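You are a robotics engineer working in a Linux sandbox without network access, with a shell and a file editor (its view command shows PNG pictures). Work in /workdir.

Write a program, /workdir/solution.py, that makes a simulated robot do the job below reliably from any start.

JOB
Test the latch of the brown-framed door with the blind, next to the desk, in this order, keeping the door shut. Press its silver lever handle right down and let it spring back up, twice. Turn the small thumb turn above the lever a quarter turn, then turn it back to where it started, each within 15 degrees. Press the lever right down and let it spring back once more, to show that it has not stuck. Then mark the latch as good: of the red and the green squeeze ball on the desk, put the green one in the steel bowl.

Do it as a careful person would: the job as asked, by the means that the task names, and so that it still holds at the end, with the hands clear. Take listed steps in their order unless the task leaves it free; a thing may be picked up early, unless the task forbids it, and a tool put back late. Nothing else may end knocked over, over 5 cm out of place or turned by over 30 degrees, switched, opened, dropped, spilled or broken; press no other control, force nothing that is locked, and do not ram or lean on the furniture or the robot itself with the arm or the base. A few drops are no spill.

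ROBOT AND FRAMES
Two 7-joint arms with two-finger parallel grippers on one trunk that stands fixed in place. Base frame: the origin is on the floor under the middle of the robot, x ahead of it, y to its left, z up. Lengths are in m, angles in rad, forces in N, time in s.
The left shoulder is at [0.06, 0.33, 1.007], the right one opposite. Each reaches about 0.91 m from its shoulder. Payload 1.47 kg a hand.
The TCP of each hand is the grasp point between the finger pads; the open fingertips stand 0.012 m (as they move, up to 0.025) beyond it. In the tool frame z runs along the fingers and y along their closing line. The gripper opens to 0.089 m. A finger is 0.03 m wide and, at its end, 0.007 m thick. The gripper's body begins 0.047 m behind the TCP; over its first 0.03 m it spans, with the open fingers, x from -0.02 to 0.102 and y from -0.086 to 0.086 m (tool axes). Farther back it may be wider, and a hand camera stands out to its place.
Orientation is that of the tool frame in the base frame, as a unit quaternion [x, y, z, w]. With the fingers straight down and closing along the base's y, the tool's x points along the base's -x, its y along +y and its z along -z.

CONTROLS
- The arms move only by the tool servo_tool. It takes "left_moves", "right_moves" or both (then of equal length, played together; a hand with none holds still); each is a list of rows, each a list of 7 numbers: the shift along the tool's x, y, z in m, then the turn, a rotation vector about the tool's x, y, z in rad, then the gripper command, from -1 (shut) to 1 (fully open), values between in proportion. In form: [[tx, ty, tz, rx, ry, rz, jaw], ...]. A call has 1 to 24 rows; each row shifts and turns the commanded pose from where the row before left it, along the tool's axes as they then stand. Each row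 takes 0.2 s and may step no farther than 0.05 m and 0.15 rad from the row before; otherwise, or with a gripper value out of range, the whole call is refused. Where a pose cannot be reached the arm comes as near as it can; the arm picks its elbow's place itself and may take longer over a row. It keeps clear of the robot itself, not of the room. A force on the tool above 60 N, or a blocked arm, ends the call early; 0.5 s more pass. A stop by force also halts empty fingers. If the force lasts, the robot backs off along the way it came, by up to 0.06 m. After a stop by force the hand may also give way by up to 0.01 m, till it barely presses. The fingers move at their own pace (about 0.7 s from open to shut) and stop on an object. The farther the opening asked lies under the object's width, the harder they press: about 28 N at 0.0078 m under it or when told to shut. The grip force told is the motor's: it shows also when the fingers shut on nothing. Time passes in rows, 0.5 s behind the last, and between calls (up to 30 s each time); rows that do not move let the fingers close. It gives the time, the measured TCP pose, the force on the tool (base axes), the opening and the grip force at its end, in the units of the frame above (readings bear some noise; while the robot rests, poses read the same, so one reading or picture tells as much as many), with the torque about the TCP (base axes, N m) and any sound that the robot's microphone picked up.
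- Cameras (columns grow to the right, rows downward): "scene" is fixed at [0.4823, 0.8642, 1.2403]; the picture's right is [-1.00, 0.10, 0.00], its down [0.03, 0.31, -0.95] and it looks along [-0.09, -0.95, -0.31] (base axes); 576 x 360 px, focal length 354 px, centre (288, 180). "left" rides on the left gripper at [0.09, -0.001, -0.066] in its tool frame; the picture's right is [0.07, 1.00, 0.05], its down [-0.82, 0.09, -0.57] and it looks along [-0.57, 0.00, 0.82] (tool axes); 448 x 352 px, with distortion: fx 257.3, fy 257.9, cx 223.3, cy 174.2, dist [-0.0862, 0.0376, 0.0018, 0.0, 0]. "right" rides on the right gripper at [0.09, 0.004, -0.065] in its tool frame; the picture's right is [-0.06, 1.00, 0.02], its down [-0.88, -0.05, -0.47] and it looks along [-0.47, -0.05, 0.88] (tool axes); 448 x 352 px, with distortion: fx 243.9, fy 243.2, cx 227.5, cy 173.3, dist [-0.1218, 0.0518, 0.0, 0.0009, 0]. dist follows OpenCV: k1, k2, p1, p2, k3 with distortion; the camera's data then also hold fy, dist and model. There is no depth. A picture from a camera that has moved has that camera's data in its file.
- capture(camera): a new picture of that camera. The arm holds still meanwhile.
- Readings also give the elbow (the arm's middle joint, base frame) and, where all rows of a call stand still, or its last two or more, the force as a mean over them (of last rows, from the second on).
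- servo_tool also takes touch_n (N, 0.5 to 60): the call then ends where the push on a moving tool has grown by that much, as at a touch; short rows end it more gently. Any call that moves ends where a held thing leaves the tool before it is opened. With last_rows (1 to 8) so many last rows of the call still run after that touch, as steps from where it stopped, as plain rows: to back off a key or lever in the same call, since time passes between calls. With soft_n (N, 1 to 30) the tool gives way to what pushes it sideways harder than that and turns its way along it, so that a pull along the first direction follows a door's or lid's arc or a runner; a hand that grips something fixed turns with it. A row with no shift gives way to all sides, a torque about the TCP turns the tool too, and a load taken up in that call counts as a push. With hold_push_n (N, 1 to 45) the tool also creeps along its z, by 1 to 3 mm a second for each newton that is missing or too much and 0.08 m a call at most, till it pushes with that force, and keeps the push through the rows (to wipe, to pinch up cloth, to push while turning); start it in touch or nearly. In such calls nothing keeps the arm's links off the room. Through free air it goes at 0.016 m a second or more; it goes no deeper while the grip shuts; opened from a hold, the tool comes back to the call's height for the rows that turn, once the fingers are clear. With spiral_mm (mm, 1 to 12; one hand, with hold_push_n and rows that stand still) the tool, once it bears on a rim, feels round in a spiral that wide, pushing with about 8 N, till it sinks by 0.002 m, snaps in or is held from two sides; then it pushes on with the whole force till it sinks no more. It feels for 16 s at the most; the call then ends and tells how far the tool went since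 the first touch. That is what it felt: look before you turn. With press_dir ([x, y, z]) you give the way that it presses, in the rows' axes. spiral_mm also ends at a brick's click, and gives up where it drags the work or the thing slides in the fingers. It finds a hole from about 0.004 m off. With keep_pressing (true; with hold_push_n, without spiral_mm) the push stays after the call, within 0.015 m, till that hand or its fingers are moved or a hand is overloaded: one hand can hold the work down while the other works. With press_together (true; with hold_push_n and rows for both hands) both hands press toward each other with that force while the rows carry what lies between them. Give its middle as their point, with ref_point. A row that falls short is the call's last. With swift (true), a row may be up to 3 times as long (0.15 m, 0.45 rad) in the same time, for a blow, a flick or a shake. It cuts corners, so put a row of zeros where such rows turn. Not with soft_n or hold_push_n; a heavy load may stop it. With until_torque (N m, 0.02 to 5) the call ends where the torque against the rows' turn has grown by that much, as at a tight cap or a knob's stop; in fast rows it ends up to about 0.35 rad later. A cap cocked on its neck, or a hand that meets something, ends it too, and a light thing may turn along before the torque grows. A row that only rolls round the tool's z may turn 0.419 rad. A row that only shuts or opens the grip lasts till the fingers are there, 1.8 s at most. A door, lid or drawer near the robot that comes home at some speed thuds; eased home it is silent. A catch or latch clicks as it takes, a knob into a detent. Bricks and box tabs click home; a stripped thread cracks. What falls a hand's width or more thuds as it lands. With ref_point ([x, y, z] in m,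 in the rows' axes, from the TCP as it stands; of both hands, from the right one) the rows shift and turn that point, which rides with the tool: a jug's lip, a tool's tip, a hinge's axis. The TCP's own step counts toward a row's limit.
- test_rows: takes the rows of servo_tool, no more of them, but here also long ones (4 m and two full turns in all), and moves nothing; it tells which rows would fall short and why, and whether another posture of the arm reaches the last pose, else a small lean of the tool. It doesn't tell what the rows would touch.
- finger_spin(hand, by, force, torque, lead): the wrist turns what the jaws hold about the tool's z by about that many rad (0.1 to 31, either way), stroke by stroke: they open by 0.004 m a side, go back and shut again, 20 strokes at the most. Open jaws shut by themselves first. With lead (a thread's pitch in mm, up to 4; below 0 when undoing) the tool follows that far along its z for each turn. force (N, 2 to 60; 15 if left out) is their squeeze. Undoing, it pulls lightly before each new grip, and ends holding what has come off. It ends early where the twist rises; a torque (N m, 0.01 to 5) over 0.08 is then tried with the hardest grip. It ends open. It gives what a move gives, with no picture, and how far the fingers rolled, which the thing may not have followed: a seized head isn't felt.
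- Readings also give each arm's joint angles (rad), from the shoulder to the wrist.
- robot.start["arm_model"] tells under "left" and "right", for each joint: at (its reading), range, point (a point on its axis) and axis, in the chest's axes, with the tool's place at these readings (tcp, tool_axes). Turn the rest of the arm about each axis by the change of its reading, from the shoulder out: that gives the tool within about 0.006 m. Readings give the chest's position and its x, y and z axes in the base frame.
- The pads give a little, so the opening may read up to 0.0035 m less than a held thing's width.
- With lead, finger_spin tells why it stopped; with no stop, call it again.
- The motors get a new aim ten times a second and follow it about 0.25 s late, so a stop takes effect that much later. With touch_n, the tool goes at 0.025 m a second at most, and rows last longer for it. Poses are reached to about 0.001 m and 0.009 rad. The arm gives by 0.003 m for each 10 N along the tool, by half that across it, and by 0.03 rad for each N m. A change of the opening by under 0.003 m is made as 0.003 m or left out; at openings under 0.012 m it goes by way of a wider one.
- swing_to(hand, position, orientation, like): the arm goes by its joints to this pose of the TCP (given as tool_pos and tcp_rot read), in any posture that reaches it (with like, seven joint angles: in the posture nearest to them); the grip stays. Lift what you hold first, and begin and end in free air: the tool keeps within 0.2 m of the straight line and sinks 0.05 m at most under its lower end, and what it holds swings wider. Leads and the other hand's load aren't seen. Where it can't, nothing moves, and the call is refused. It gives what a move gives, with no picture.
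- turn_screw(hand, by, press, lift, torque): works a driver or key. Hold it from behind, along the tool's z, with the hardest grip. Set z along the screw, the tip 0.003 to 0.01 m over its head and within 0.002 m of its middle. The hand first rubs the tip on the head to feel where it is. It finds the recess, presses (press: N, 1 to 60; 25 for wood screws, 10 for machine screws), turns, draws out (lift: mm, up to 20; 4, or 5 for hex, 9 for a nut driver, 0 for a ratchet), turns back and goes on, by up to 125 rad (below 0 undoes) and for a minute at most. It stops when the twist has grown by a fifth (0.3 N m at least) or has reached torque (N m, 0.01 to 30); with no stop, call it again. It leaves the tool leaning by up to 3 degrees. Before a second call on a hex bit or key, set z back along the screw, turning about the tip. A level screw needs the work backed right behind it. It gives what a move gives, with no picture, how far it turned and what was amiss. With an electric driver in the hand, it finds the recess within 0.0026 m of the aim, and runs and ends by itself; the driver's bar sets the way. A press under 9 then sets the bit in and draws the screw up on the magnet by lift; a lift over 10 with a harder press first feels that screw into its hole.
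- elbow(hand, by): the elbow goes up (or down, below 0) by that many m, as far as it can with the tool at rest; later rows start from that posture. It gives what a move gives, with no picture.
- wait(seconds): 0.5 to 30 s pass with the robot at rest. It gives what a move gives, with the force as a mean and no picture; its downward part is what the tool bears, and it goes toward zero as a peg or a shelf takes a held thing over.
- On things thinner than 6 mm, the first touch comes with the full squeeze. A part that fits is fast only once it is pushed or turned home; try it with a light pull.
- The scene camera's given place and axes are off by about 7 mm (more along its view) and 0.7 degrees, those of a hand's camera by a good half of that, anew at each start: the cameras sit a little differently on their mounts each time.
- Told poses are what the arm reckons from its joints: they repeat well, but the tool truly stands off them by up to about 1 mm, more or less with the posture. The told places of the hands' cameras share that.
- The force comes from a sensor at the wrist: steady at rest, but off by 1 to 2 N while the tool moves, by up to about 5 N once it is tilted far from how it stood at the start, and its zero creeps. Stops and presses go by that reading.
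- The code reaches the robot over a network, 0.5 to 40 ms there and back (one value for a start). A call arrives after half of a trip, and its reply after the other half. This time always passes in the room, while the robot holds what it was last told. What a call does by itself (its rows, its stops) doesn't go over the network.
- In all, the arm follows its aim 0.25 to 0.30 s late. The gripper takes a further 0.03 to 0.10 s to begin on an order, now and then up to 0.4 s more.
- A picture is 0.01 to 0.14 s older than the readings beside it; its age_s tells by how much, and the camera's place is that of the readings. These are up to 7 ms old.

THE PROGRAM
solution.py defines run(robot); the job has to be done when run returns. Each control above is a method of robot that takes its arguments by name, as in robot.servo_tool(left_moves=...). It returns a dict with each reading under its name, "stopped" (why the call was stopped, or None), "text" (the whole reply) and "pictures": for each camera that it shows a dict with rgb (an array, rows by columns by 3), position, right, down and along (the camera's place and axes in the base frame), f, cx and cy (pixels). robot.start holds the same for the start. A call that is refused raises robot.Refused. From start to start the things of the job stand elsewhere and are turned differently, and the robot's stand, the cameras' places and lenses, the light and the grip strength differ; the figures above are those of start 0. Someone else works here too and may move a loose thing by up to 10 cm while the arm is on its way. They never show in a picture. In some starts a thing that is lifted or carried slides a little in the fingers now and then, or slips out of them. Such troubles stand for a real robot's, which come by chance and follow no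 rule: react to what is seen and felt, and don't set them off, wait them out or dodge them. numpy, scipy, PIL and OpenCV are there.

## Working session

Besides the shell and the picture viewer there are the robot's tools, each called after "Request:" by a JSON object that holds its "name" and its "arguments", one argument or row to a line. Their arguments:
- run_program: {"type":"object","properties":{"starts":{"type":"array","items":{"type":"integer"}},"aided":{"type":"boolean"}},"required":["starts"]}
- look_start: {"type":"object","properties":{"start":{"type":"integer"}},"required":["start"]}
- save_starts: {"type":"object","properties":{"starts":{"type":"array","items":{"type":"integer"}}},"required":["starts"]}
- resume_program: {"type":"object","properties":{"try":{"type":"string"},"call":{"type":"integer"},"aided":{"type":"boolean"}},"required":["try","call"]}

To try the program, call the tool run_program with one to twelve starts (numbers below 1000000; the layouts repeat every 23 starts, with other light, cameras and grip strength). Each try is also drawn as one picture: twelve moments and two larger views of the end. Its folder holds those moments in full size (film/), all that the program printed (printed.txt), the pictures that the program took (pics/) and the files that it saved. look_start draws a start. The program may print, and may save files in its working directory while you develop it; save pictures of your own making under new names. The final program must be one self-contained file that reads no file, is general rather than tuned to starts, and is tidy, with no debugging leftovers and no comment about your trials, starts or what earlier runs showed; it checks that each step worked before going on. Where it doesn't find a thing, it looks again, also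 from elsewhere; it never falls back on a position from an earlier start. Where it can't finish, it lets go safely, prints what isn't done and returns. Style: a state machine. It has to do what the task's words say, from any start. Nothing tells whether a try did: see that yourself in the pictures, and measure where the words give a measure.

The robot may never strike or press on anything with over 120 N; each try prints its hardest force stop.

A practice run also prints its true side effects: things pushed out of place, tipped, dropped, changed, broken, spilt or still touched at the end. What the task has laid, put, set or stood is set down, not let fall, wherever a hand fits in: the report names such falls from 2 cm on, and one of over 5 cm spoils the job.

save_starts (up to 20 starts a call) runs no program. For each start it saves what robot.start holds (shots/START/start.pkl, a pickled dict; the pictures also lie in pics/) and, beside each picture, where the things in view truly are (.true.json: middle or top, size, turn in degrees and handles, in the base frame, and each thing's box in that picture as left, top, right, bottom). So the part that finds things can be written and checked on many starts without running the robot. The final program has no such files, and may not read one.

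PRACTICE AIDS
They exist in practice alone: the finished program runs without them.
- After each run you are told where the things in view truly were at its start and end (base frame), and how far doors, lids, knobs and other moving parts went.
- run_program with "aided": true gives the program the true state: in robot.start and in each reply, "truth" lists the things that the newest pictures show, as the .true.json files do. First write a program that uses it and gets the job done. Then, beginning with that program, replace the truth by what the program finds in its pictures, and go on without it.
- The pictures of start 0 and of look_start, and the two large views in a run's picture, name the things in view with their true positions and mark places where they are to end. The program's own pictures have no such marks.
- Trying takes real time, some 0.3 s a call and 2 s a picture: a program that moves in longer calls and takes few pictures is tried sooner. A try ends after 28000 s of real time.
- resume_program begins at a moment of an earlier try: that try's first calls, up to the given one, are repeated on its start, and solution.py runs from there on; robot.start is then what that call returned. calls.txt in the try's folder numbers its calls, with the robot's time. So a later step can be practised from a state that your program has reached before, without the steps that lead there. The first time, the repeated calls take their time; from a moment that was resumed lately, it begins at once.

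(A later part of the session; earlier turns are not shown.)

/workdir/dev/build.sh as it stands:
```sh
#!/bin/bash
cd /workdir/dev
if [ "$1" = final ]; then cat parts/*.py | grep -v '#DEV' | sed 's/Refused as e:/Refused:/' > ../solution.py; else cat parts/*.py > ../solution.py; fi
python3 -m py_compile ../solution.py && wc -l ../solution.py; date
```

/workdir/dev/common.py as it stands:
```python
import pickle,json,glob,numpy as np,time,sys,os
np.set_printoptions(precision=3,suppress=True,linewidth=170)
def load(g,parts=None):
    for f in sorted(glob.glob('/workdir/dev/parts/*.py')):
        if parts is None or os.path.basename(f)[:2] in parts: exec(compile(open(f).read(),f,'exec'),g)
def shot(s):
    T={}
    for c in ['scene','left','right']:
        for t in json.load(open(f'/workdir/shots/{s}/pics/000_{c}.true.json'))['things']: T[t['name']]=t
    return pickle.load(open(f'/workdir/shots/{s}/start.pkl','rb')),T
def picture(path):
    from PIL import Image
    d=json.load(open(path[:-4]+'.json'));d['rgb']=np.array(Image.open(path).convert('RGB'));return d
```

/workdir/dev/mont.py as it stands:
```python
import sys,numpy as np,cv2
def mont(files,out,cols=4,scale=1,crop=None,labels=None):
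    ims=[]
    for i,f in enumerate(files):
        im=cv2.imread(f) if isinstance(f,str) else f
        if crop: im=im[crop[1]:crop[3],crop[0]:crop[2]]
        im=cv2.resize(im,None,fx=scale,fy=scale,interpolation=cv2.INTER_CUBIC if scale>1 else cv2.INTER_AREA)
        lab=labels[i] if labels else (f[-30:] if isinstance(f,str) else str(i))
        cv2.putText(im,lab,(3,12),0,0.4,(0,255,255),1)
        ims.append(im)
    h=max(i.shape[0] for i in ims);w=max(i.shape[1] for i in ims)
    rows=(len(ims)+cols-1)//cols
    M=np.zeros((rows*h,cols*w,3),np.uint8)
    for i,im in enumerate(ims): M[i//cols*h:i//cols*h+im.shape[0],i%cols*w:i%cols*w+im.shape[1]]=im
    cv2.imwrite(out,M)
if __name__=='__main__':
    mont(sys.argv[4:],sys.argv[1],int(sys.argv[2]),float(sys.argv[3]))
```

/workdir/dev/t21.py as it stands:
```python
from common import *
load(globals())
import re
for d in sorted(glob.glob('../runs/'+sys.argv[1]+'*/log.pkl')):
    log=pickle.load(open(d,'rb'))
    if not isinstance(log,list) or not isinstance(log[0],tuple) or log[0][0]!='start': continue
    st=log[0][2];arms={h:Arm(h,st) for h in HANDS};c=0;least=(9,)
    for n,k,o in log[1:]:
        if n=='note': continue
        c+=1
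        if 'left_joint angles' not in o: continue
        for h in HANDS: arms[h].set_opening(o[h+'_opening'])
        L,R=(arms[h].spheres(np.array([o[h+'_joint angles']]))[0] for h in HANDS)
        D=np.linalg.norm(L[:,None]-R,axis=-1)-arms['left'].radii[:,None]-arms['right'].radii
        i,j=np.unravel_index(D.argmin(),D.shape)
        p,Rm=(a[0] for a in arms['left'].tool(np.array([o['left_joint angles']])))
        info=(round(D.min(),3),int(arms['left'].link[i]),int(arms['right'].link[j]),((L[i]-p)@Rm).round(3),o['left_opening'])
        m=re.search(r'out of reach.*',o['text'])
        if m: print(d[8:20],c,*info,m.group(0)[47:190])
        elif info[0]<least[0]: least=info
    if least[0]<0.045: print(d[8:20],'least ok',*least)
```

Request:
{"name": "run_program", "arguments": {
  "starts": [7,2,10,15]
}}

```text
start 7: the program ran to its end; ended at 189 s after 143 calls; force stops 0; side effects: none; picture: runs/026_start7/film.png
truly, at the start (base frame, m): courtyard door lever middle [0.567, -0.694, 1.102], turned to -0.0 degrees (shut 0.0, open 40.0); courtyard door thumb turn middle [0.653, -0.68, 1.172], turned to -0.0 degrees (shut 0.0, open 90.0); green squeeze ball middle [0.523, -0.012, 0.841]; steel finger bath bowl middle [0.734, -0.065, 0.835], turned -31.0 degrees
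truly, at the end (base frame, m): courtyard door thumb turn middle [0.653, -0.68, 1.172], turned to -0.0 degrees (shut 0.0, open 90.0); green squeeze ball middle [0.748, -0.06, 0.845]; steel finger bath bowl middle [0.734, -0.065, 0.835], turned -31.0 degrees; red squeeze ball middle [0.625, 0.117, 0.841]; right desk drawer middle [0.688, 0.16, 0.726], slid to 0.0 (shut 0.0, open 0.346)
truly, parts that move: courtyard door lever turns from 0 (shut) to 40 (open) degrees: -0 at the start, -0 to -0 on the way, -0 at the end; courtyard door thumb turn turns from 0 (shut) to 90 (open) degrees: -0 at the start, -0 to -0 on the way, -0 at the end; right desk drawer slides from 0 (shut) to 346 (open) mm: 0 at the start, 0 to 0 on the way, 0 at the end; courtyard door turns from 0 (shut) to 80 (open) degrees: 0 at the start, 0 to 0 on the way, 0 at the end
FAULTS [np.str_('lost'), np.str_('lost'), np.str_('bowl')]
rough Thing(centre=array([ 0.63269209, -0.71508858,  1.17520097]), size=np.float64(0.07245569082557105)) -38.0
Green ball at [ 0.521 -0.014  0.847], bowl's rim at [ 0.734 -0.07   0.858].
INJECT bowl
Thing(centre=array([ 0.6430228 , -0.08374467,  0.85797943]), size=np.float64(0.06264956383824247))
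grip 0.0485 4.7
INJECT lost
SET_BALL_DOWN: lost
Green ball at [ 0.522 -0.012  0.842], bowl's rim at [ 0.735 -0.069  0.864].
INJECT lost
SET_BALL_DOWN: lost
lowered 0.0008
Green ball at [ 0.519 -0.013  0.853], bowl's rim at [ 0.731 -0.065  0.862].
grip 0.0481 4.4
lowered 0.0024
The ball lies 10 mm from the middle of the bowl.
Done: the latch is tested and the green ball lies in the bowl.

start 2: the program ran to its end; ended at 138 s after 105 calls; force stops 0; side effects: none; picture: runs/026_start2/film.png
truly, at the start (base frame, m): courtyard door lever middle [0.377, -0.595, 1.117], turned to -0.0 degrees (shut 0.0, open 40.0); courtyard door thumb turn middle [0.466, -0.593, 1.189], turned to -0.0 degrees (shut 0.0, open 90.0); green squeeze ball middle [0.431, 0.098, 0.851]; steel finger bath bowl middle [0.808, -0.06, 0.846], turned -124.0 degrees
truly, at the end (base frame, m): courtyard door thumb turn middle [0.466, -0.593, 1.189], turned to -0.0 degrees (shut 0.0, open 90.0); green squeeze ball middle [0.807, -0.058, 0.855]; steel finger bath bowl middle [0.808, -0.06, 0.846], turned -124.0 degrees; red squeeze ball middle [0.553, 0.213, 0.851]
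truly, parts that move: courtyard door lever turns from 0 (shut) to 40 (open) degrees: -0 at the start, -0 to -0 on the way, -0 at the end; courtyard door thumb turn turns from 0 (shut) to 90 (open) degrees: -0 at the start, -0 to -0 on the way, -0 at the end; right desk drawer slides from 0 (shut) to 351 (open) mm: 0 at the start, 0 to 0 on the way, 0 at the end
FAULTS [np.str_('lost'), np.str_('bowl'), np.str_('dropin')]
rough Thing(centre=array([ 0.43811234, -0.6084162 ,  1.19164404]), size=np.float64(0.07335209006693716)) -46.75
Green ball at [0.433 0.1   0.854], bowl's rim at [ 0.813 -0.054  0.875].
INJECT bowl
Thing(centre=array([ 0.77909225, -0.14291395,  0.87492116]), size=np.float64(0.06279747445163483))
grip 0.0511 4.0
INJECT lost
SET_BALL_DOWN: lost
Green ball at [0.435 0.101 0.85 ], bowl's rim at [ 0.806 -0.064  0.879].
INJECT dropin
lowered 0.0315
SET_BALL_DOWN: the ball met something above the bowl's floor
Green ball at [ 0.802 -0.053  0.869], bowl's rim at [ 0.806 -0.057  0.88 ].
Done: the latch is tested and the green ball lies in the bowl.

start 10: the program ran to its end; ended at 101 s after 81 calls; force stops 0; side effects: none; picture: runs/026_start10/film.png
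truly, at the start (base frame, m): courtyard door lever middle [0.48, -0.253, 0.966], turned to -0.0 degrees (shut 0.0, open 40.0); courtyard door thumb turn middle [0.561, -0.242, 1.028], turned to -0.0 degrees (shut 0.0, open 90.0); green squeeze ball middle [0.454, 0.388, 0.737]; steel finger bath bowl middle [0.667, 0.42, 0.73], turned 79.0 degrees; courtyard door middle [0.353, -0.495, 1.051], turned to 0.0 degrees (shut 0.0, open 80.0)
truly, at the end (base frame, m): courtyard door lever middle [0.48, -0.253, 0.966], turned to -0.0 degrees (shut 0.0, open 40.0); courtyard door thumb turn middle [0.561, -0.242, 1.028], turned to -0.0 degrees (shut 0.0, open 90.0); green squeeze ball middle [0.659, 0.425, 0.74]; steel finger bath bowl middle [0.667, 0.422, 0.73], turned 78.0 degrees; red squeeze ball middle [0.553, 0.506, 0.737]; right desk drawer middle [0.613, 0.545, 0.635], slid to 0.0 (shut 0.0, open 0.324); courtyard door middle [0.353, -0.495, 1.051], turned to 0.0 degrees (shut 0.0, open 80.0); laptop lid middle [0.854, 0.771, 0.723], turned to -0.0 degrees (shut 0.0, open 115.0); laptop middle [0.854, 0.771, 0.713], turned -125.0 degrees
truly, parts that move: courtyard door lever turns from 0 (shut) to 40 (open) degrees: -0 at the start, -0 to -0 on the way, -0 at the end; courtyard door thumb turn turns from 0 (shut) to 90 (open) degrees: -0 at the start, -0 to -0 on the way, -0 at the end; courtyard door turns from 0 (shut) to 80 (open) degrees: 0 at the start, 0 to 0 on the way, 0 at the end; right desk drawer slides from 0 (shut) to 324 (open) mm: 0 at the start, 0 to 0 on the way, 0 at the end; laptop lid turns from 0 (shut) to 115 (open) degrees: -0 at the start, -0 to -0 on the way, -0 at the end
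FAULTS [np.str_('bowl'), np.str_('lost'), np.str_('dropin')]
rough Thing(centre=array([ 0.53551625, -0.24742234,  1.02830656]), size=np.float64(0.06444134260349152)) -40.0
Green ball at [0.456 0.39  0.738], bowl's rim at [0.671 0.424 0.752].
INJECT bowl
Thing(centre=array([0.61763041, 0.43758846, 0.7523222 ]), size=np.float64(0.05916890145908131))
grip 0.0452 3.8
INJECT lost
SET_BALL_DOWN: lost
Green ball at [0.453 0.393 0.739], bowl's rim at [0.675 0.42  0.742].
INJECT dropin
lowered 0.0229
The ball lies 9 mm from the middle of the bowl.
Done: the latch is tested and the green ball lies in the bowl.

start 15: the program ran to its end; ended at 168 s after 124 calls; force stops 0; side effects: none; picture: runs/026_start15/film.png
truly, at the start (base frame, m): courtyard door lever middle [0.784, -0.205, 1.166], turned to -0.0 degrees (shut 0.0, open 40.0); courtyard door thumb turn middle [0.847, -0.141, 1.241], turned to -0.0 degrees (shut 0.0, open 90.0); green squeeze ball middle [0.337, 0.337, 0.886]; steel finger bath bowl middle [0.544, 0.504, 0.882], turned 4.0 degrees; red squeeze ball middle [0.345, 0.506, 0.886]
truly, at the end (base frame, m): green squeeze ball middle [0.543, 0.505, 0.89]; steel finger bath bowl middle [0.544, 0.504, 0.882], turned 4.0 degrees; red squeeze ball middle [0.345, 0.506, 0.886]; right desk drawer middle [0.371, 0.579, 0.765], slid to -0.0 (shut 0.0, open 0.355)
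truly, parts that move: courtyard door lever turns from 0 (shut) to 40 (open) degrees: -0 at the start, -0 to -0 on the way, -0 at the end; courtyard door thumb turn turns from 0 (shut) to 90 (open) degrees: -0 at the start, -0 to -0 on the way, -0 at the end; right desk drawer slides from 0 (shut) to 355 (open) mm: -0 at the start, -0 to -0 on the way, -0 at the end
FAULTS [np.str_('lost'), np.str_('lost'), np.str_('bowl')]
rough Thing(centre=array([ 0.8320202 , -0.17261113,  1.23396501]), size=np.float64(0.07180539818265505)) -3.0000000000000004
Green ball at [0.338 0.337 0.883], bowl's rim at [0.544 0.505 0.908].
INJECT bowl
Thing(centre=array([0.49915058, 0.52825246, 0.9080229 ]), size=np.float64(0.06818262741296192))
grip 0.052 4.1
CARRY_BALL: the bowl is no longer where it was
Green ball at [0.336 0.34  0.884], bowl's rim at [0.548 0.505 0.905].
INJECT lost
SET_BALL_DOWN: lost
Green ball at [0.336 0.34  0.884], bowl's rim at [0.545 0.503 0.908].
INJECT lost
SET_BALL_DOWN: lost
lowered -0.0013
Green ball at [0.334 0.341 0.882], bowl's rim at [0.544 0.505 0.907].
grip 0.0512 3.5
lowered 0.0025
The ball lies 7 mm from the middle of the bowl.
Done: the latch is tested and the green ball lies in the bowl.
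```

```bash
cd /workdir/dev; ./build.sh; rm -rf parts_v5; cp -r parts parts_v5
```

```text
1568 ../solution.py
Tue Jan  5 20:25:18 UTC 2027
```

Request:
{"name": "run_program", "arguments": {
  "starts": [24,71,50,32,33,34,35,37,38,40,41,42]
}}

```text
start 24: the program ran to its end; ended at 227 s after 163 calls; force stops 0; side effects: none; picture: runs/027_start24/film.png
truly, at the start (base frame, m): courtyard door lever middle [0.373, -0.39, 0.928], turned to -0.0 degrees (shut 0.0, open 40.0); courtyard door thumb turn middle [0.451, -0.385, 0.988], turned to -0.0 degrees (shut 0.0, open 90.0); green squeeze ball middle [0.387, 0.227, 0.708]; steel finger bath bowl middle [0.644, 0.087, 0.702], turned -5.0 degrees; courtyard door middle [0.236, -0.615, 1.01], turned to 0.0 degrees (shut 0.0, open 80.0)
truly, at the end (base frame, m): courtyard door lever middle [0.373, -0.39, 0.928], turned to -0.0 degrees (shut 0.0, open 40.0); courtyard door thumb turn middle [0.451, -0.385, 0.988], turned to 0.0 degrees (shut 0.0, open 90.0); green squeeze ball middle [0.644, 0.092, 0.712]; steel finger bath bowl middle [0.644, 0.087, 0.702], turned -5.0 degrees; red squeeze ball middle [0.489, 0.334, 0.708]; right desk drawer middle [0.549, 0.368, 0.61], slid to -0.0 (shut 0.0, open 0.312)
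truly, parts that move: courtyard door lever turns from 0 (shut) to 40 (open) degrees: -0 at the start, -0 to 40 on the way, -0 at the end; courtyard door thumb turn turns from 0 (shut) to 90 (open) degrees: -0 at the start, -0 to 89.9 on the way, 0 at the end; courtyard door turns from 0 (shut) to 80 (open) degrees: 0 at the start, 0 to 0 on the way, -0 at the end; right desk drawer slides from 0 (shut) to 312 (open) mm: -0 at the start, -0 to -0 on the way, -0 at the end
rough Thing(centre=array([ 0.42401452, -0.40845673,  0.98061418]), size=np.float64(0.06270102985721127)) -43.5
Thumb turn at [ 0.4225 -0.3877  0.9881]; the door faces -43.8 degrees.
The lever is seen level (0 degrees).
The thumb turn is seen at 0 degrees.
felt 0.0071
First press of the lever: stop felt, after 40 degrees and 22 N.
The lever is seen level (2 degrees).
Second press of the lever: stop felt, after 40 degrees and 18 N.
The lever is seen level (1 degrees).
touch 0.00062725066072073
Quarter turn of the thumb turn: turned by 90 degrees.
The thumb turn is seen at 1 degrees.
Turning the thumb turn back: seen 1 degrees from where it started.
Last press of the lever: stop felt, after 40 degrees and 22 N.
The lever is seen level (3 degrees).
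Green ball at [0.387 0.225 0.705], bowl's rim at [0.641 0.085 0.728].
grip 0.0448 3.0
lowered 0.0001
The ball lies 16 mm from the middle of the bowl.
Done: the latch is tested and the green ball lies in the bowl.

start 71: the program ran to its end; ended at 235 s after 170 calls; force stops 0; side effects: none; picture: runs/027_start71/film.png
truly, at the start (base frame, m): courtyard door lever middle [0.377, -0.595, 1.117], turned to -0.0 degrees (shut 0.0, open 40.0); courtyard door thumb turn middle [0.466, -0.593, 1.189], turned to -0.0 degrees (shut 0.0, open 90.0); green squeeze ball middle [0.431, 0.098, 0.851]; steel finger bath bowl middle [0.808, -0.06, 0.846], turned -124.0 degrees
truly, at the end (base frame, m): courtyard door lever middle [0.377, -0.595, 1.117], turned to -0.0 degrees (shut 0.0, open 40.0); green squeeze ball middle [0.807, -0.064, 0.855]; steel finger bath bowl middle [0.802, -0.062, 0.846], turned -126.0 degrees; red squeeze ball middle [0.553, 0.213, 0.851]; right desk drawer middle [0.622, 0.247, 0.734], slid to 0.0 (shut 0.0, open 0.351)
truly, parts that move: courtyard door lever turns from 0 (shut) to 40 (open) degrees: -0 at the start, -0 to 40 on the way, -0 at the end; courtyard door thumb turn turns from 0 (shut) to 90 (open) degrees: -0 at the start, -0 to 89.8 on the way, -0 at the end; courtyard door turns from 0 (shut) to 80 (open) degrees: 0 at the start, 0 to 0 on the way, -0 at the end; right desk drawer slides from 0 (shut) to 351 (open) mm: 0 at the start, 0 to 0 on the way, 0 at the end
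rough Thing(centre=array([ 0.43875207, -0.60141102,  1.18985426]), size=np.float64(0.07403522895444963)) -46.5
Thumb turn at [ 0.4355 -0.6011  1.1888]; the door faces -47.0 degrees.
The lever is seen level (0 degrees).
The thumb turn is seen at 0 degrees.
felt 0.0017
First press of the lever: stop felt, after 40 degrees and 27 N.
The lever is seen level (1 degrees).
Second press of the lever: stop felt, after 40 degrees and 22 N.
The lever is seen level (2 degrees).
touch 0.00018692250051193323
Quarter turn of the thumb turn: turned by 90 degrees.
The thumb turn is seen at 0 degrees.
Turning the thumb turn back: seen 0 degrees from where it started.
Last press of the lever: stop felt, after 40 degrees and 26 N.
The lever is seen level (0 degrees).
Green ball at [0.432 0.096 0.849], bowl's rim at [ 0.814 -0.063  0.866].
grip 0.0512 3.8
lowered -0.0023
The ball lies 4 mm from the middle of the bowl.
Done: the latch is tested and the green ball lies in the bowl.

start 50: the program ran to its end; ended at 235 s after 187 calls; force stops 0; side effects: none; picture: runs/027_start50/film.png
truly, at the start (base frame, m): courtyard door lever middle [0.265, -0.444, 1.147], turned to -0.0 degrees (shut 0.0, open 40.0); courtyard door thumb turn middle [0.355, -0.45, 1.221], turned to -0.0 degrees (shut 0.0, open 90.0); green squeeze ball middle [0.381, 0.251, 0.872]; steel finger bath bowl middle [0.687, 0.014, 0.869], turned 52.0 degrees; red squeeze ball middle [0.514, 0.356, 0.872]; courtyard door middle [0.073, -0.676, 1.249], turned to 0.0 degrees (shut 0.0, open 80.0)
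truly, at the end (base frame, m): courtyard door lever middle [0.265, -0.444, 1.147], turned to -0.0 degrees (shut 0.0, open 40.0); courtyard door thumb turn middle [0.355, -0.45, 1.221], turned to 0.0 degrees (shut 0.0, open 90.0); green squeeze ball middle [0.675, 0.022, 0.877]; steel finger bath bowl middle [0.687, 0.014, 0.869], turned 52.0 degrees; courtyard door middle [0.073, -0.676, 1.249], turned to 0.0 degrees (shut 0.0, open 80.0)
truly, parts that move: courtyard door lever turns from 0 (shut) to 40 (open) degrees: -0 at the start, -0 to 40 on the way, -0 at the end; courtyard door thumb turn turns from 0 (shut) to 90 (open) degrees: -0 at the start, -0 to 90 on the way, 0 at the end; courtyard door turns from 0 (shut) to 80 (open) degrees: 0 at the start, 0 to 0 on the way, 0 at the end; right desk drawer slides from 0 (shut) to 356 (open) mm: -0 at the start, -0 to -0 on the way, -0 at the end
rough Thing(centre=array([ 0.3220942 , -0.45177289,  1.22571826]), size=np.float64(0.07709350061532401)) -51.75
Thumb turn at [ 0.3237 -0.4544  1.2225]; the door faces -51.3 degrees.
The lever is seen level (0 degrees).
The thumb turn is seen at 0 degrees.
felt 0.0017
First press of the lever: stop felt, after 40 degrees and 12 N.
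The lever is seen level (-2 degrees).
Second press of the lever: stop felt, after 40 degrees and 13 N.
The lever is seen level (-1 degrees).
touch 0.0006814556807638614
Quarter turn of the thumb turn: turned by 90 degrees.
The thumb turn is seen at 0 degrees.
Turning the thumb turn back: seen 0 degrees from where it started.
Last press of the lever: stop felt, after 40 degrees and 15 N.
The lever is seen level (-2 degrees).
Green ball at [0.378 0.246 0.874], bowl's rim at [0.672 0.021 0.906].
grip 0.0512 4.0
lowered 0.0043
The ball lies 4 mm from the middle of the bowl.
Done: the latch is tested and the green ball lies in the bowl.

start 32: the program ran to its end; ended at 207 s after 166 calls; force stops 0; side effects: none; picture: runs/027_start32/film.png
truly, at the start (base frame, m): courtyard door lever middle [0.439, -0.474, 1.179], turned to -0.0 degrees (shut 0.0, open 40.0); courtyard door thumb turn middle [0.53, -0.465, 1.255], turned to -0.0 degrees (shut 0.0, open 90.0); green squeeze ball middle [0.435, 0.238, 0.896]; steel finger bath bowl middle [0.678, 0.007, 0.894], turned -42.0 degrees; red squeeze ball middle [0.55, 0.366, 0.896]
truly, at the end (base frame, m): courtyard door lever middle [0.439, -0.474, 1.179], turned to -0.0 degrees (shut 0.0, open 40.0); courtyard door thumb turn middle [0.53, -0.465, 1.255], turned to 0.1 degrees (shut 0.0, open 90.0); green squeeze ball middle [0.686, 0.003, 0.901]; steel finger bath bowl middle [0.678, 0.007, 0.894], turned -42.0 degrees; courtyard door middle [0.288, -0.738, 1.284], turned to -0.0 degrees (shut 0.0, open 80.0); red squeeze ball middle [0.55, 0.366, 0.896]
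truly, parts that move: courtyard door lever turns from 0 (shut) to 40 (open) degrees: -0 at the start, -0 to 40 on the way, -0 at the end; courtyard door thumb turn turns from 0 (shut) to 90 (open) degrees: -0 at the start, -0 to 90 on the way, 0.1 at the end; courtyard door turns from 0 (shut) to 80 (open) degrees: 0 at the start, 0 to 0 on the way, -0 at the end
rough Thing(centre=array([ 0.493082  , -0.45445965,  1.25817697]), size=np.float64(0.07563134720481804)) -42.0
Thumb turn at [ 0.4974 -0.4725  1.2558]; the door faces -42.1 degrees.
The lever is seen level (0 degrees).
The thumb turn is seen at 0 degrees.
felt 0.0046
First press of the lever: stop felt, after 40 degrees and 28 N.
The lever is seen level (-1 degrees).
Second press of the lever: stop felt, after 40 degrees and 28 N.
The lever is seen level (0 degrees).
touch 0.0004513780366025243
Quarter turn of the thumb turn: turned by 90 degrees.
The thumb turn is seen at 0 degrees.
Turning the thumb turn back: seen 0 degrees from where it started.
Last press of the lever: stop felt, after 41 degrees and 27 N.
The lever is seen level (0 degrees).
Green ball at [0.431 0.238 0.905], bowl's rim at [0.668 0.009 0.93 ].
grip 0.0515 4.4
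lowered 0.002
The ball lies 17 mm from the middle of the bowl.
Done: the latch is tested and the green ball lies in the bowl.

start 33: the program ran to its end; ended at 209 s after 158 calls; force stops 0; side effects: none; picture: runs/027_start33/film.png
truly, at the start (base frame, m): courtyard door lever middle [0.48, -0.253, 0.966], turned to -0.0 degrees (shut 0.0, open 40.0); courtyard door thumb turn middle [0.561, -0.242, 1.028], turned to -0.0 degrees (shut 0.0, open 90.0); green squeeze ball middle [0.454, 0.388, 0.737]; steel finger bath bowl middle [0.667, 0.42, 0.73], turned 79.0 degrees; courtyard door middle [0.353, -0.495, 1.051], turned to 0.0 degrees (shut 0.0, open 80.0)
truly, at the end (base frame, m): courtyard door lever middle [0.48, -0.253, 0.966], turned to -0.0 degrees (shut 0.0, open 40.0); courtyard door thumb turn middle [0.561, -0.242, 1.028], turned to -0.0 degrees (shut 0.0, open 90.0); green squeeze ball middle [0.663, 0.423, 0.74]; steel finger bath bowl middle [0.667, 0.42, 0.73], turned 79.0 degrees; red squeeze ball middle [0.553, 0.506, 0.737]; right desk drawer middle [0.613, 0.545, 0.635], slid to 0.0 (shut 0.0, open 0.324); courtyard door middle [0.353, -0.495, 1.051], turned to -0.0 degrees (shut 0.0, open 80.0); laptop lid middle [0.854, 0.771, 0.723], turned to -0.0 degrees (shut 0.0, open 115.0); laptop middle [0.854, 0.771, 0.713], turned -125.0 degrees
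truly, parts that move: courtyard door lever turns from 0 (shut) to 40 (open) degrees: -0 at the start, -0 to 40 on the way, -0 at the end; courtyard door thumb turn turns from 0 (shut) to 90 (open) degrees: -0 at the start, -0 to 90 on the way, -0 at the end; courtyard door turns from 0 (shut) to 80 (open) degrees: 0 at the start, 0 to 0 on the way, -0 at the end; right desk drawer slides from 0 (shut) to 324 (open) mm: 0 at the start, 0 to 0 on the way, 0 at the end; laptop lid turns from 0 (shut) to 115 (open) degrees: -0 at the start, -0 to -0 on the way, -0 at the end
rough Thing(centre=array([ 0.53641336, -0.24943623,  1.02859769]), size=np.float64(0.06290069441559613)) -40.0
Thumb turn at [ 0.5354 -0.2506  1.0277]; the door faces -40.3 degrees.
The lever is seen level (0 degrees).
The thumb turn is seen at 0 degrees.
felt 0.0009
First press of the lever: stop felt, after 41 degrees and 13 N.
The lever is seen level (7 degrees).
Second press of the lever: stop felt, after 42 degrees and 13 N.
The lever is seen level (8 degrees).
touch 0.0012452696563638836
Quarter turn of the thumb turn: turned by 90 degrees.
The thumb turn is seen at 1 degrees.
Turning the thumb turn back: seen 1 degrees from where it started.
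Last press of the lever: stop felt, after 41 degrees and 12 N.
The lever is seen level (-1 degrees).
Green ball at [0.452 0.386 0.734], bowl's rim at [0.664 0.42  0.748].
grip 0.0452 4.5
lowered 0.0009
The ball lies 14 mm from the middle of the bowl.
Done: the latch is tested and the green ball lies in the bowl.

start 34: the program ran to its end; ended at 243 s after 189 calls; force stops 0; side effects: none; picture: runs/027_start34/film.png
truly, at the start (base frame, m): courtyard door lever middle [0.411, -0.544, 1.026], turned to -0.0 degrees (shut 0.0, open 40.0); courtyard door thumb turn middle [0.49, -0.536, 1.091], turned to -0.0 degrees (shut 0.0, open 90.0); green squeeze ball middle [0.41, 0.071, 0.782]; steel finger bath bowl middle [0.605, -0.026, 0.777], turned 0.0 degrees
truly, at the end (base frame, m): courtyard door lever middle [0.411, -0.544, 1.026], turned to -0.0 degrees (shut 0.0, open 40.0); courtyard door thumb turn middle [0.49, -0.536, 1.091], turned to 0.0 degrees (shut 0.0, open 90.0); green squeeze ball middle [0.605, -0.03, 0.785]; steel finger bath bowl middle [0.605, -0.026, 0.777], turned 0.0 degrees; red squeeze ball middle [0.509, 0.181, 0.782]; right desk drawer middle [0.568, 0.216, 0.676], slid to 0.0 (shut 0.0, open 0.311); courtyard door middle [0.28, -0.772, 1.116], turned to -0.0 degrees (shut 0.0, open 80.0)
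truly, parts that move: courtyard door lever turns from 0 (shut) to 40 (open) degrees: -0 at the start, -0 to 40 on the way, -0 at the end; courtyard door thumb turn turns from 0 (shut) to 90 (open) degrees: -0 at the start, -0 to 90 on the way, 0 at the end; right desk drawer slides from 0 (shut) to 311 (open) mm: 0 at the start, 0 to 0 on the way, 0 at the end; courtyard door turns from 0 (shut) to 80 (open) degrees: 0 at the start, 0 to 0.1 on the way, -0 at the end
rough Thing(centre=array([ 0.46821311, -0.57503087,  1.08086796]), size=np.float64(0.06962226264040752)) -42.0
Thumb turn at [ 0.464  -0.5479  1.091 ]; the door faces -42.1 degrees.
The lever is seen level (0 degrees).
The thumb turn is seen at 0 degrees.
felt -0.0014
First press of the lever: stop felt, after 41 degrees and 22 N.
The lever is seen level (1 degrees).
replan
Second press of the lever: stop felt, after 41 degrees and 26 N.
The lever is seen level (0 degrees).
touch 0.0010970649242148295
Quarter turn of the thumb turn: turned by 90 degrees.
The thumb turn is seen at 0 degrees.
Turning the thumb turn back: seen 0 degrees from where it started.
Last press of the lever: stop felt, after 41 degrees and 28 N.
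The lever is seen level (1 degrees).
Green ball at [0.412 0.071 0.778], bowl's rim at [ 0.607 -0.026  0.797].
grip 0.0441 3.5
lowered 0.0003
The ball lies 7 mm from the middle of the bowl.
Done: the latch is tested and the green ball lies in the bowl.

start 35: the program ran to its end; ended at 249 s after 199 calls; force stops 0; side effects: none; picture: runs/027_start35/film.png
truly, at the start (base frame, m): courtyard door lever middle [0.375, -0.482, 1.193], turned to -0.0 degrees (shut 0.0, open 40.0); courtyard door thumb turn middle [0.466, -0.476, 1.269], turned to -0.0 degrees (shut 0.0, open 90.0); green squeeze ball middle [0.398, 0.23, 0.909]; steel finger bath bowl middle [0.665, 0.182, 0.906], turned 168.0 degrees; red squeeze ball middle [0.517, 0.354, 0.909]
truly, at the end (base frame, m): courtyard door lever middle [0.375, -0.482, 1.193], turned to -0.0 degrees (shut 0.0, open 40.0); courtyard door thumb turn middle [0.466, -0.476, 1.269], turned to -0.0 degrees (shut 0.0, open 90.0); green squeeze ball middle [0.663, 0.179, 0.913]; steel finger bath bowl middle [0.665, 0.182, 0.906], turned 168.0 degrees; red squeeze ball middle [0.517, 0.354, 0.909]; courtyard door middle [0.213, -0.74, 1.298], turned to 0.0 degrees (shut 0.0, open 80.0)
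truly, parts that move: courtyard door lever turns from 0 (shut) to 40 (open) degrees: -0 at the start, -0 to 40 on the way, -0 at the end; courtyard door thumb turn turns from 0 (shut) to 90 (open) degrees: -0 at the start, -0 to 90 on the way, -0 at the end; courtyard door turns from 0 (shut) to 80 (open) degrees: 0 at the start, 0 to 0 on the way, 0 at the end; right desk drawer slides from 0 (shut) to 360 (open) mm: -0 at the start, -0 to -0 on the way, -0 at the end
rough Thing(centre=array([ 0.43219735, -0.47865366,  1.27213078]), size=np.float64(0.07840640941609199)) -44.25
Thumb turn at [ 0.4419 -0.4916  1.2671]; the door faces -44.3 degrees.
The lever is seen level (0 degrees).
The thumb turn is seen at 0 degrees.
felt -0.0084
First press of the lever: stop felt, after 40 degrees and 16 N.
The lever is seen level (-2 degrees).
Second press of the lever: stop felt, after 40 degrees and 16 N.
The lever is seen level (0 degrees).
touch 0.000705806193637051
Quarter turn of the thumb turn: turned by 90 degrees.
The thumb turn is seen at 0 degrees.
Turning the thumb turn back: seen 0 degrees from where it started.
Last press of the lever: stop felt, after 40 degrees and 13 N.
The lever is seen level (1 degrees).
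Green ball at [0.395 0.23  0.912], bowl's rim at [0.658 0.183 0.941].
grip 0.0524 4.4
lowered 0.0042
The ball lies 5 mm from the middle of the bowl.
Done: the latch is tested and the green ball lies in the bowl.

start 37: the program ran to its end; ended at 180 s after 133 calls; force stops 0; side effects: none; picture: runs/027_start37/film.png
truly, at the start (base frame, m): courtyard door lever middle [0.784, -0.2, 1.144], turned to -0.0 degrees (shut 0.0, open 40.0); courtyard door thumb turn middle [0.849, -0.14, 1.216], turned to -0.0 degrees (shut 0.0, open 90.0); green squeeze ball middle [0.361, 0.352, 0.872]; steel finger bath bowl middle [0.73, 0.41, 0.867], turned -9.0 degrees
truly, at the end (base frame, m): courtyard door lever middle [0.784, -0.2, 1.144], turned to -0.0 degrees (shut 0.0, open 40.0); courtyard door thumb turn middle [0.849, -0.14, 1.216], turned to -0.0 degrees (shut 0.0, open 90.0); green squeeze ball middle [0.721, 0.409, 0.876]; steel finger bath bowl middle [0.73, 0.41, 0.867], turned -9.0 degrees; courtyard door middle [0.822, -0.495, 1.244], turned to -0.0 degrees (shut 0.0, open 80.0)
truly, parts that move: courtyard door lever turns from 0 (shut) to 40 (open) degrees: -0 at the start, -0 to 40 on the way, -0 at the end; courtyard door thumb turn turns from 0 (shut) to 90 (open) degrees: -0 at the start, -0 to 89.7 on the way, -0 at the end; courtyard door turns from 0 (shut) to 80 (open) degrees: 0 at the start, 0 to 0 on the way, -0 at the end; right desk drawer slides from 0 (shut) to 352 (open) mm: -0 at the start, -0 to -0 on the way, -0 at the end
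rough Thing(centre=array([ 0.78765273, -0.13702371,  1.21850483]), size=np.float64(0.06814258892725976)) -4.75
Thumb turn at [ 0.8358 -0.1667  1.2162]; the door faces -5.0 degrees.
The lever is seen level (0 degrees).
The thumb turn is seen at 0 degrees.
felt -0.0051
First press of the lever: stop felt, after 41 degrees and 29 N.
The lever is seen level (0 degrees).
Second press of the lever: stop felt, after 41 degrees and 26 N.
The lever is seen level (0 degrees).
touch 0.0023194599289320535
Quarter turn of the thumb turn: turned by 90 degrees.
The thumb turn is seen at 0 degrees.
Turning the thumb turn back: seen 0 degrees from where it started.
Last press of the lever: stop felt, after 41 degrees and 24 N.
The lever is seen level (0 degrees).
Green ball at [0.363 0.357 0.867], bowl's rim at [0.713 0.414 0.901].
grip 0.052 3.4
lowered 0.0024
The ball lies 2 mm from the middle of the bowl.
Done: the latch is tested and the green ball lies in the bowl.

start 38: the program ran to its end; ended at 188 s after 157 calls; force stops 0; side effects: none; picture: runs/027_start38/film.png
truly, at the start (base frame, m): courtyard door lever middle [0.784, -0.205, 1.166], turned to -0.0 degrees (shut 0.0, open 40.0); courtyard door thumb turn middle [0.847, -0.141, 1.241], turned to -0.0 degrees (shut 0.0, open 90.0); green squeeze ball middle [0.337, 0.337, 0.886]; steel finger bath bowl middle [0.544, 0.504, 0.882], turned 4.0 degrees
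truly, at the end (base frame, m): courtyard door lever middle [0.784, -0.205, 1.166], turned to -0.0 degrees (shut 0.0, open 40.0); courtyard door thumb turn middle [0.847, -0.141, 1.241], turned to -0.0 degrees (shut 0.0, open 90.0); green squeeze ball middle [0.543, 0.501, 0.89]; steel finger bath bowl middle [0.544, 0.504, 0.882], turned 4.0 degrees; courtyard door middle [0.833, -0.501, 1.27], turned to 0.0 degrees (shut 0.0, open 80.0); red squeeze ball middle [0.345, 0.506, 0.886]; right desk drawer middle [0.371, 0.579, 0.765], slid to -0.0 (shut 0.0, open 0.355)
truly, parts that move: courtyard door lever turns from 0 (shut) to 40 (open) degrees: -0 at the start, -0 to 40 on the way, -0 at the end; courtyard door thumb turn turns from 0 (shut) to 90 (open) degrees: -0 at the start, -0 to 89.9 on the way, -0 at the end; courtyard door turns from 0 (shut) to 80 (open) degrees: 0 at the start, 0 to 0 on the way, 0 at the end; right desk drawer slides from 0 (shut) to 355 (open) mm: -0 at the start, -0 to -0 on the way, -0 at the end
rough Thing(centre=array([ 0.80753955, -0.15149186,  1.24367007]), size=np.float64(0.07150232410153119)) -2.5
Thumb turn at [ 0.833  -0.1679  1.2415]; the door faces -2.6 degrees.
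The lever is seen level (0 degrees).
The thumb turn is seen at 0 degrees.
felt -0.0032
First press of the lever: stop felt, after 41 degrees and 10 N.
The lever is seen level (0 degrees).
Second press of the lever: stop felt, after 41 degrees and 8 N.
The lever is seen level (1 degrees).
touch 0.0027722552182522973
Quarter turn of the thumb turn: turned by 90 degrees.
The thumb turn is seen at 0 degrees.
Turning the thumb turn back: seen 0 degrees from where it started.
Last press of the lever: stop felt, after 41 degrees and 11 N.
The lever is seen level (0 degrees).
Green ball at [0.338 0.338 0.889], bowl's rim at [0.539 0.503 0.914].
grip 0.0519 4.3
lowered 0.0014
CHECK_BALL: the ball and the bowl are not both in view
Green ball at [0.541 0.501 0.903], bowl's rim at [0.544 0.504 0.91 ].
Done: the latch is tested and the green ball lies in the bowl.

start 40: the program ran to its end; ended at 187 s after 141 calls; force stops 0; side effects: none; picture: runs/027_start40/film.png
truly, at the start (base frame, m): courtyard door lever middle [0.772, -0.243, 1.114], turned to -0.0 degrees (shut 0.0, open 40.0); courtyard door thumb turn middle [0.836, -0.182, 1.185], turned to -0.0 degrees (shut 0.0, open 90.0); green squeeze ball middle [0.347, 0.298, 0.849]; steel finger bath bowl middle [0.707, 0.335, 0.844], turned -83.0 degrees
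truly, at the end (base frame, m): courtyard door lever middle [0.772, -0.243, 1.114], turned to -0.0 degrees (shut 0.0, open 40.0); courtyard door thumb turn middle [0.836, -0.182, 1.185], turned to 0.2 degrees (shut 0.0, open 90.0); green squeeze ball middle [0.696, 0.326, 0.853]; steel finger bath bowl middle [0.707, 0.335, 0.844], turned -83.0 degrees; courtyard door middle [0.813, -0.534, 1.212], turned to -0.0 degrees (shut 0.0, open 80.0); red squeeze ball middle [0.359, 0.463, 0.849]
truly, parts that move: courtyard door lever turns from 0 (shut) to 40 (open) degrees: -0 at the start, -0 to 40 on the way, -0 at the end; courtyard door thumb turn turns from 0 (shut) to 90 (open) degrees: -0 at the start, -0 to 90 on the way, 0.2 at the end; courtyard door turns from 0 (shut) to 80 (open) degrees: 0 at the start, 0 to 0 on the way, -0 at the end; right desk drawer slides from 0 (shut) to 348 (open) mm: 0 at the start, 0 to 0 on the way, 0 at the end
rough Thing(centre=array([ 0.81854606, -0.20841905,  1.18787935]), size=np.float64(0.07449138529864614)) -4.0
Thumb turn at [ 0.8202 -0.207   1.1845]; the door faces -4.3 degrees.
The lever is seen level (0 degrees).
The thumb turn is seen at 0 degrees.
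felt -0.0011
First press of the lever: stop felt, after 42 degrees and 24 N.
The lever is seen level (0 degrees).
Second press of the lever: stop felt, after 41 degrees and 22 N.
The lever is seen level (0 degrees).
touch 0.0018678517369107189
Quarter turn of the thumb turn: turned by 90 degrees.
The thumb turn is seen at 0 degrees.
Turning the thumb turn back: seen 0 degrees from where it started.
Last press of the lever: stop felt, after 42 degrees and 23 N.
The lever is seen level (-1 degrees).
Green ball at [0.345 0.297 0.854], bowl's rim at [0.675 0.341 0.896].
grip 0.05 4.1
lowered -0.0017
The ball lies 10 mm from the middle of the bowl.
Done: the latch is tested and the green ball lies in the bowl.

start 41: the program ran to its end; ended at 204 s after 151 calls; force stops 0; side effects: none; picture: runs/027_start41/film.png
truly, at the start (base frame, m): courtyard door lever middle [0.297, -0.474, 1.184], turned to -0.0 degrees (shut 0.0, open 40.0); courtyard door thumb turn middle [0.388, -0.474, 1.26], turned to -0.0 degrees (shut 0.0, open 90.0); green squeeze ball middle [0.368, 0.234, 0.9]; steel finger bath bowl middle [0.51, 0.176, 0.897], turned -102.0 degrees; red squeeze ball middle [0.495, 0.349, 0.9]
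truly, at the end (base frame, m): courtyard door thumb turn middle [0.388, -0.474, 1.26], turned to -0.0 degrees (shut 0.0, open 90.0); green squeeze ball middle [0.511, 0.176, 0.904]; steel finger bath bowl middle [0.51, 0.176, 0.897], turned -102.0 degrees; red squeeze ball middle [0.495, 0.349, 0.9]; right desk drawer middle [0.566, 0.382, 0.777], slid to 0.0 (shut 0.0, open 0.36)
truly, parts that move: courtyard door lever turns from 0 (shut) to 40 (open) degrees: -0 at the start, -0 to 40 on the way, -0 at the end; courtyard door thumb turn turns from 0 (shut) to 90 (open) degrees: -0 at the start, -0 to 90 on the way, -0 at the end; courtyard door turns from 0 (shut) to 80 (open) degrees: 0 at the start, 0 to 0.1 on the way, -0 at the end; right desk drawer slides from 0 (shut) to 360 (open) mm: 0 at the start, 0 to 0 on the way, 0 at the end
rough Thing(centre=array([ 0.35667244, -0.48684038,  1.26014408]), size=np.float64(0.07982562047113347)) -47.5
Thumb turn at [ 0.3584 -0.482   1.2607]; the door faces -48.0 degrees.
The lever is seen level (1 degrees).
The thumb turn is seen at 0 degrees.
felt -0.0016
First press of the lever: stop felt, after 40 degrees and 10 N.
The lever is seen level (0 degrees).
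Second press of the lever: stop felt, after 40 degrees and 13 N.
The lever is seen level (0 degrees).
touch 0.0018050451374707112
Quarter turn of the thumb turn: turned by 90 degrees.
The thumb turn is seen at 0 degrees.
Turning the thumb turn back: seen 0 degrees from where it started.
Last press of the lever: stop felt, after 40 degrees and 12 N.
The lever is seen level (-1 degrees).
Green ball at [0.368 0.233 0.902], bowl's rim at [0.506 0.177 0.932].
grip 0.0525 4.3
lowered 0.0023
The ball lies 1 mm from the middle of the bowl.
Done: the latch is tested and the green ball lies in the bowl.

start 42: the program ran to its end; ended at 187 s after 139 calls; force stops 0; side effects: none; picture: runs/027_start42/film.png
truly, at the start (base frame, m): courtyard door lever middle [0.63, -0.21, 1.029], turned to -0.0 degrees (shut 0.0, open 40.0); courtyard door thumb turn middle [0.711, -0.196, 1.095], turned to -0.0 degrees (shut 0.0, open 90.0); green squeeze ball middle [0.586, 0.432, 0.782]; steel finger bath bowl middle [0.809, 0.305, 0.78], turned 35.0 degrees; courtyard door middle [0.509, -0.456, 1.12], turned to 0.0 degrees (shut 0.0, open 80.0)
truly, at the end (base frame, m): courtyard door lever middle [0.63, -0.21, 1.029], turned to -0.0 degrees (shut 0.0, open 40.0); green squeeze ball middle [0.814, 0.308, 0.786]; steel finger bath bowl middle [0.809, 0.305, 0.78], turned 35.0 degrees; red squeeze ball middle [0.682, 0.553, 0.782]; right desk drawer middle [0.741, 0.594, 0.675], slid to -0.0 (shut 0.0, open 0.325); courtyard door middle [0.509, -0.456, 1.12], turned to -0.0 degrees (shut 0.0, open 80.0)
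truly, parts that move: courtyard door lever turns from 0 (shut) to 40 (open) degrees: -0 at the start, -0 to 40 on the way, -0 at the end; courtyard door thumb turn turns from 0 (shut) to 90 (open) degrees: -0 at the start, -0 to 90 on the way, 0.1 at the end; courtyard door turns from 0 (shut) to 80 (open) degrees: 0 at the start, 0 to 0 on the way, -0 at the end; right desk drawer slides from 0 (shut) to 325 (open) mm: -0 at the start, -0 to -0 on the way, -0 at the end
rough Thing(centre=array([ 0.68405969, -0.20390926,  1.09797274]), size=np.float64(0.06700116525476116)) -38.0
Thumb turn at [ 0.6872 -0.2087  1.0948]; the door faces -38.3 degrees.
The lever is seen level (0 degrees).
The thumb turn is seen at 0 degrees.
felt -0.0031
First press of the lever: stop felt, after 41 degrees and 16 N.
The lever is seen level (6 degrees).
Second press of the lever: stop felt, after 41 degrees and 16 N.
The lever is seen level (1 degrees).
touch 0.002269327542391024
Quarter turn of the thumb turn: turned by 90 degrees.
The thumb turn is seen at 0 degrees.
Turning the thumb turn back: seen 0 degrees from where it started.
Last press of the lever: stop felt, after 41 degrees and 16 N.
The lever is seen level (0 degrees).
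Green ball at [0.586 0.424 0.791], bowl's rim at [0.803 0.3   0.814].
grip 0.0444 4.3
lowered 0.0014
The ball lies 21 mm from the middle of the bowl.
Done: the latch is tested and the green ball lies in the bowl.
```

```bash
cd /workdir/dev; export OMP_NUM_THREADS=1 OPENBLAS_NUM_THREADS=1; python3 ana.py 0 ../runs/02[567]* | cut -c1-150; python3 t21.py 027; cat > t30.py <<'E'
from common import *
load(globals())
import re
for s in range(20):
    st,T=shot(s);B=T['steel finger bath bowl'];G=T['green squeeze ball'];r=G['top_z']-G['centre'][2];h=B['foot_top_z'][1]-B['foot_top_z'][0]
    print('%d:r%.0f h%.0f R%.0f'%(s,1e3*r,1e3*h,500*B['size'][0]),end='  ')
print()
for d in sorted(glob.glob('../runs/02[347]*/log.pkl')):
    log=pickle.load(open(d,'rb'));s=int(re.search(r'start(\d+)',d).group(1));st,T=shot(s%23);B=T['steel finger bath bowl'];G=T['green squeeze ball']
    rim=np.array([*B['centre'][:2],B['foot_top_z'][1]])
    a=[k['a'] for n,k,o in log if n=='note' and k['what']=='things'][0];b=[k['a'] for n,k,o in log if n=='note' and k['what']=='ball'][-1]
    print(s,'ball',(1e3*(a[0][0]-G['centre'])).round(),'r %.1f'%(1e3*(a[0][1]-G['top_z']+G['centre'][2])),'close',(1e3*(b[0][0]-G['centre'])).round(),'bowl',(1e3*(a[1][0]-rim)).round(),'R %.1f'%(1e3*a[1][1]-500*B['size'][0]))
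E
python3 t30.py; cd ../runs/027_start38/pics; python3 /workdir/dev/mont.py /tmp/m.png 3 0.8 $(ls *left.png | tail -4 | head -2) ../../027_start40/pics/$(ls ../../027_start40/pics/ | grep png | tail -2 | head -1)
```

```text
s/025_start2 FIND_THINGS off left [ 2.08 -1.26 -0.92  1.37 -0.7   1.53 -0.67] D 0.48 dd 0.064 oth 0.226 ease 1.00
s/025_start7 PICK_BALL off right [-1.49 -1.13  0.91  1.45  1.07  2.    2.35] D 0.29 dd 0.043 oth 0.125 ease 1.00
s/025_start7 PICK_BALL off left [-1.16 -0.97  0.97  1.46  1.46  1.15  1.82] D 0.31 dd 0.042 oth 0.194 ease 1.00
s/025_start7 PICK_BALL off left [-1.32 -1.09  1.06  1.45  1.42  1.42  2.04] D 0.66 dd 0.087 oth 0.163 ease 1.00
s/025_start7 FIND_THINGS off left [-1.53 -1.37  1.1   1.66  1.44  1.26  0.64] D 0.34 dd 0.051 oth 0.153 ease 0.94
s/025_start9 FIND_THINGS off left [ 1.02 -0.96 -0.56  2.42  1.31  0.04 -0.65] D 0.34 dd 0.049 oth 0.446 ease 0.48
s/026_start7 PICK_BALL off left [-0.88 -0.83  0.99  1.59  1.44  1.    1.38] D 0.37 dd 0.053 oth 0.297 ease 1.00
s/026_start7 PICK_BALL off left [-1.07 -0.94  1.06  1.55  1.42  1.23  1.66] D 0.49 dd 0.070 oth 0.250 ease 1.00
s/026_start7 PICK_BALL off left [-1.26 -1.06  1.12  1.51  1.39  1.46  1.93] D 0.56 dd 0.077 oth 0.202 ease 1.00
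/027_start34 PRESS_LEVER off right [ 1.66  1.57 -1.63  2.84  2.23  0.03 -0.71] D 1.81 dd 0.292 oth 0.122 ease 0.81
/027_start34 PRESS_LEVER off right [ 1.66  1.34 -1.53  2.8   2.22 -0.39 -0.81] D 2.07 dd 0.372 oth 0.110 ease 0.67
/027_start34 PRESS_LEVER off right [ 1.57  1.39 -1.2   2.78  2.07 -0.69 -0.39] D 0.80 dd 0.152 oth 0.114 ease 0.94
/027_start34 PRESS_LEVER off right [ 1.6   1.46 -1.34  2.8   2.11 -0.45 -0.49] D 0.90 dd 0.159 oth 0.120 ease 0.81
/027_start34 PRESS_LEVER off right [ 1.63  1.52 -1.48  2.82  2.16 -0.21 -0.59] D 1.21 dd 0.195 oth 0.124 ease 0.78
/027_start34 PRESS_LEVER off right [ 1.67  1.58 -1.62  2.84  2.21  0.03 -0.69] D 1.82 dd 0.295 oth 0.123 ease 0.79
/027_start35 FIND_DOOR off left [-0.5  -1.12  0.57  2.39  1.28  1.26  1.82] D 0.23 dd 0.044 oth 0.277 ease 1.00
/027_start38 FIND_THINGS off left [ 1.78 -1.18 -0.82  1.51 -1.1   2.25 -2.63] D 0.37 dd 0.059 oth 0.472 ease 0.97
/027_start41 MEASURE_LATCH off left [ 0.5   0.82  1.53  1.44 -2.25  1.12  1.45] D 0.41 dd 0.054 oth 0.151 ease 0.69
0:r29 h53 R58  1:r29 h43 R60  2:r31 h53 R63  3:r29 h46 R56  4:r33 h57 R62  5:r32 h57 R68  6:r31 h54 R64  7:r31 h50 R63  8:r31 h57 R62  9:r33 h60 R72  10:r29 h44 R59  11:r28 h47 R60  12:r32 h59 R70  13:r33 h63 R70  14:r32 h52 R68  15:r32 h55 R70  16:r28 h51 R60  17:r32 h51 R70  18:r32 h60 R70  19:r30 h53 R57  
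23 ball [ 1. -4. -9.] r 0.5 close [ 6. -2. -0.] bowl [  9.  -1. -12.] R 1.3
26 ball [ 1.  1. -9.] r 0.8 close [ 1. -1. -4.] bowl [  4.   1. -10.] R 0.6
28 ball [ 1.  2. 16.] r -0.7 close [-7.  5.  5.] bowl [-5.  8. 10.] R -2.2
29 ball [  6.  -3. -13.] r 1.8 close [ 5.  1. -4.] bowl [ 11.  -2. -11.] R 0.9
36 ball [-3.  1.  2.] r 0.2 close [-2.  3.  4.] bowl [-3.  1.  2.] R -1.6
39 ball [  2.  -1. -13.] r 0.7 close [ 0.  1. -4.] bowl [  5.  -2. -11.] R 0.4
23 ball [ 1. -4. -9.] r 0.6 close [ 6. -2. -0.] bowl [  9.  -2. -12.] R 1.4
30 ball [-2. -1. -8.] r 1.3 close [-5.  6.  5.] bowl [  7.  -3. -11.] R 0.8
31 ball [ 2. -1.  0.] r 0.5 close [ 1. -0. -4.] bowl [-2.  2.  2.] R -1.5
36 ball [-3.  1.  2.] r 0.2 close [-2.  3.  4.] bowl [-3.  1.  2.] R -1.6
24 ball [-0. -2. -3.] r -0.0 close [-3. -1.  1.] bowl [-3. -2.  4.] R -0.3
32 ball [-4.  0.  9.] r -1.1 close [-1.  3.  4.] bowl [-10.   1.   6.] R -2.9
33 ball [-2. -2. -3.] r 0.4 close [-1.  3.  2.] bowl [-3. -0. -4.] R -0.5
34 ball [ 2.  0. -4.] r 0.6 close [-1. -3. -2.] bowl [ 2. -0. -4.] R -0.4
35 ball [-3. -0.  3.] r 0.7 close [-5. -1.  5.] bowl [-7.  1.  6.] R -2.6
37 ball [ 2.  4. -5.] r 0.3 close [ 6.  5. -9.] bowl [-17.   4.   8.] R -3.5
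38 ball [1. 1. 3.] r 0.4 close [ 2.  1. -1.] bowl [-5. -1.  5.] R -2.1
40 ball [-2. -1.  5.] r -0.6 close [-4. -2. -1.] bowl [-32.   6.  27.] R -4.9
41 ball [ 0. -1.  2.] r 0.4 close [-1.  1. -0.] bowl [-4.  1.  5.] R -2.1
42 ball [ 0. -8.  9.] r -1.1 close [-4. -0.  1.] bowl [-6. -5.  8.] R -1.3
50 ball [-3. -5.  2.] r -1.2 close [ 3. -3.  5.] bowl [-15.   7.   9.] R -3.0
71 ball [ 1. -2. -2.] r 0.9 close [-1. -6.  1.] bowl [ 6. -3. -6.] R 0.2
```

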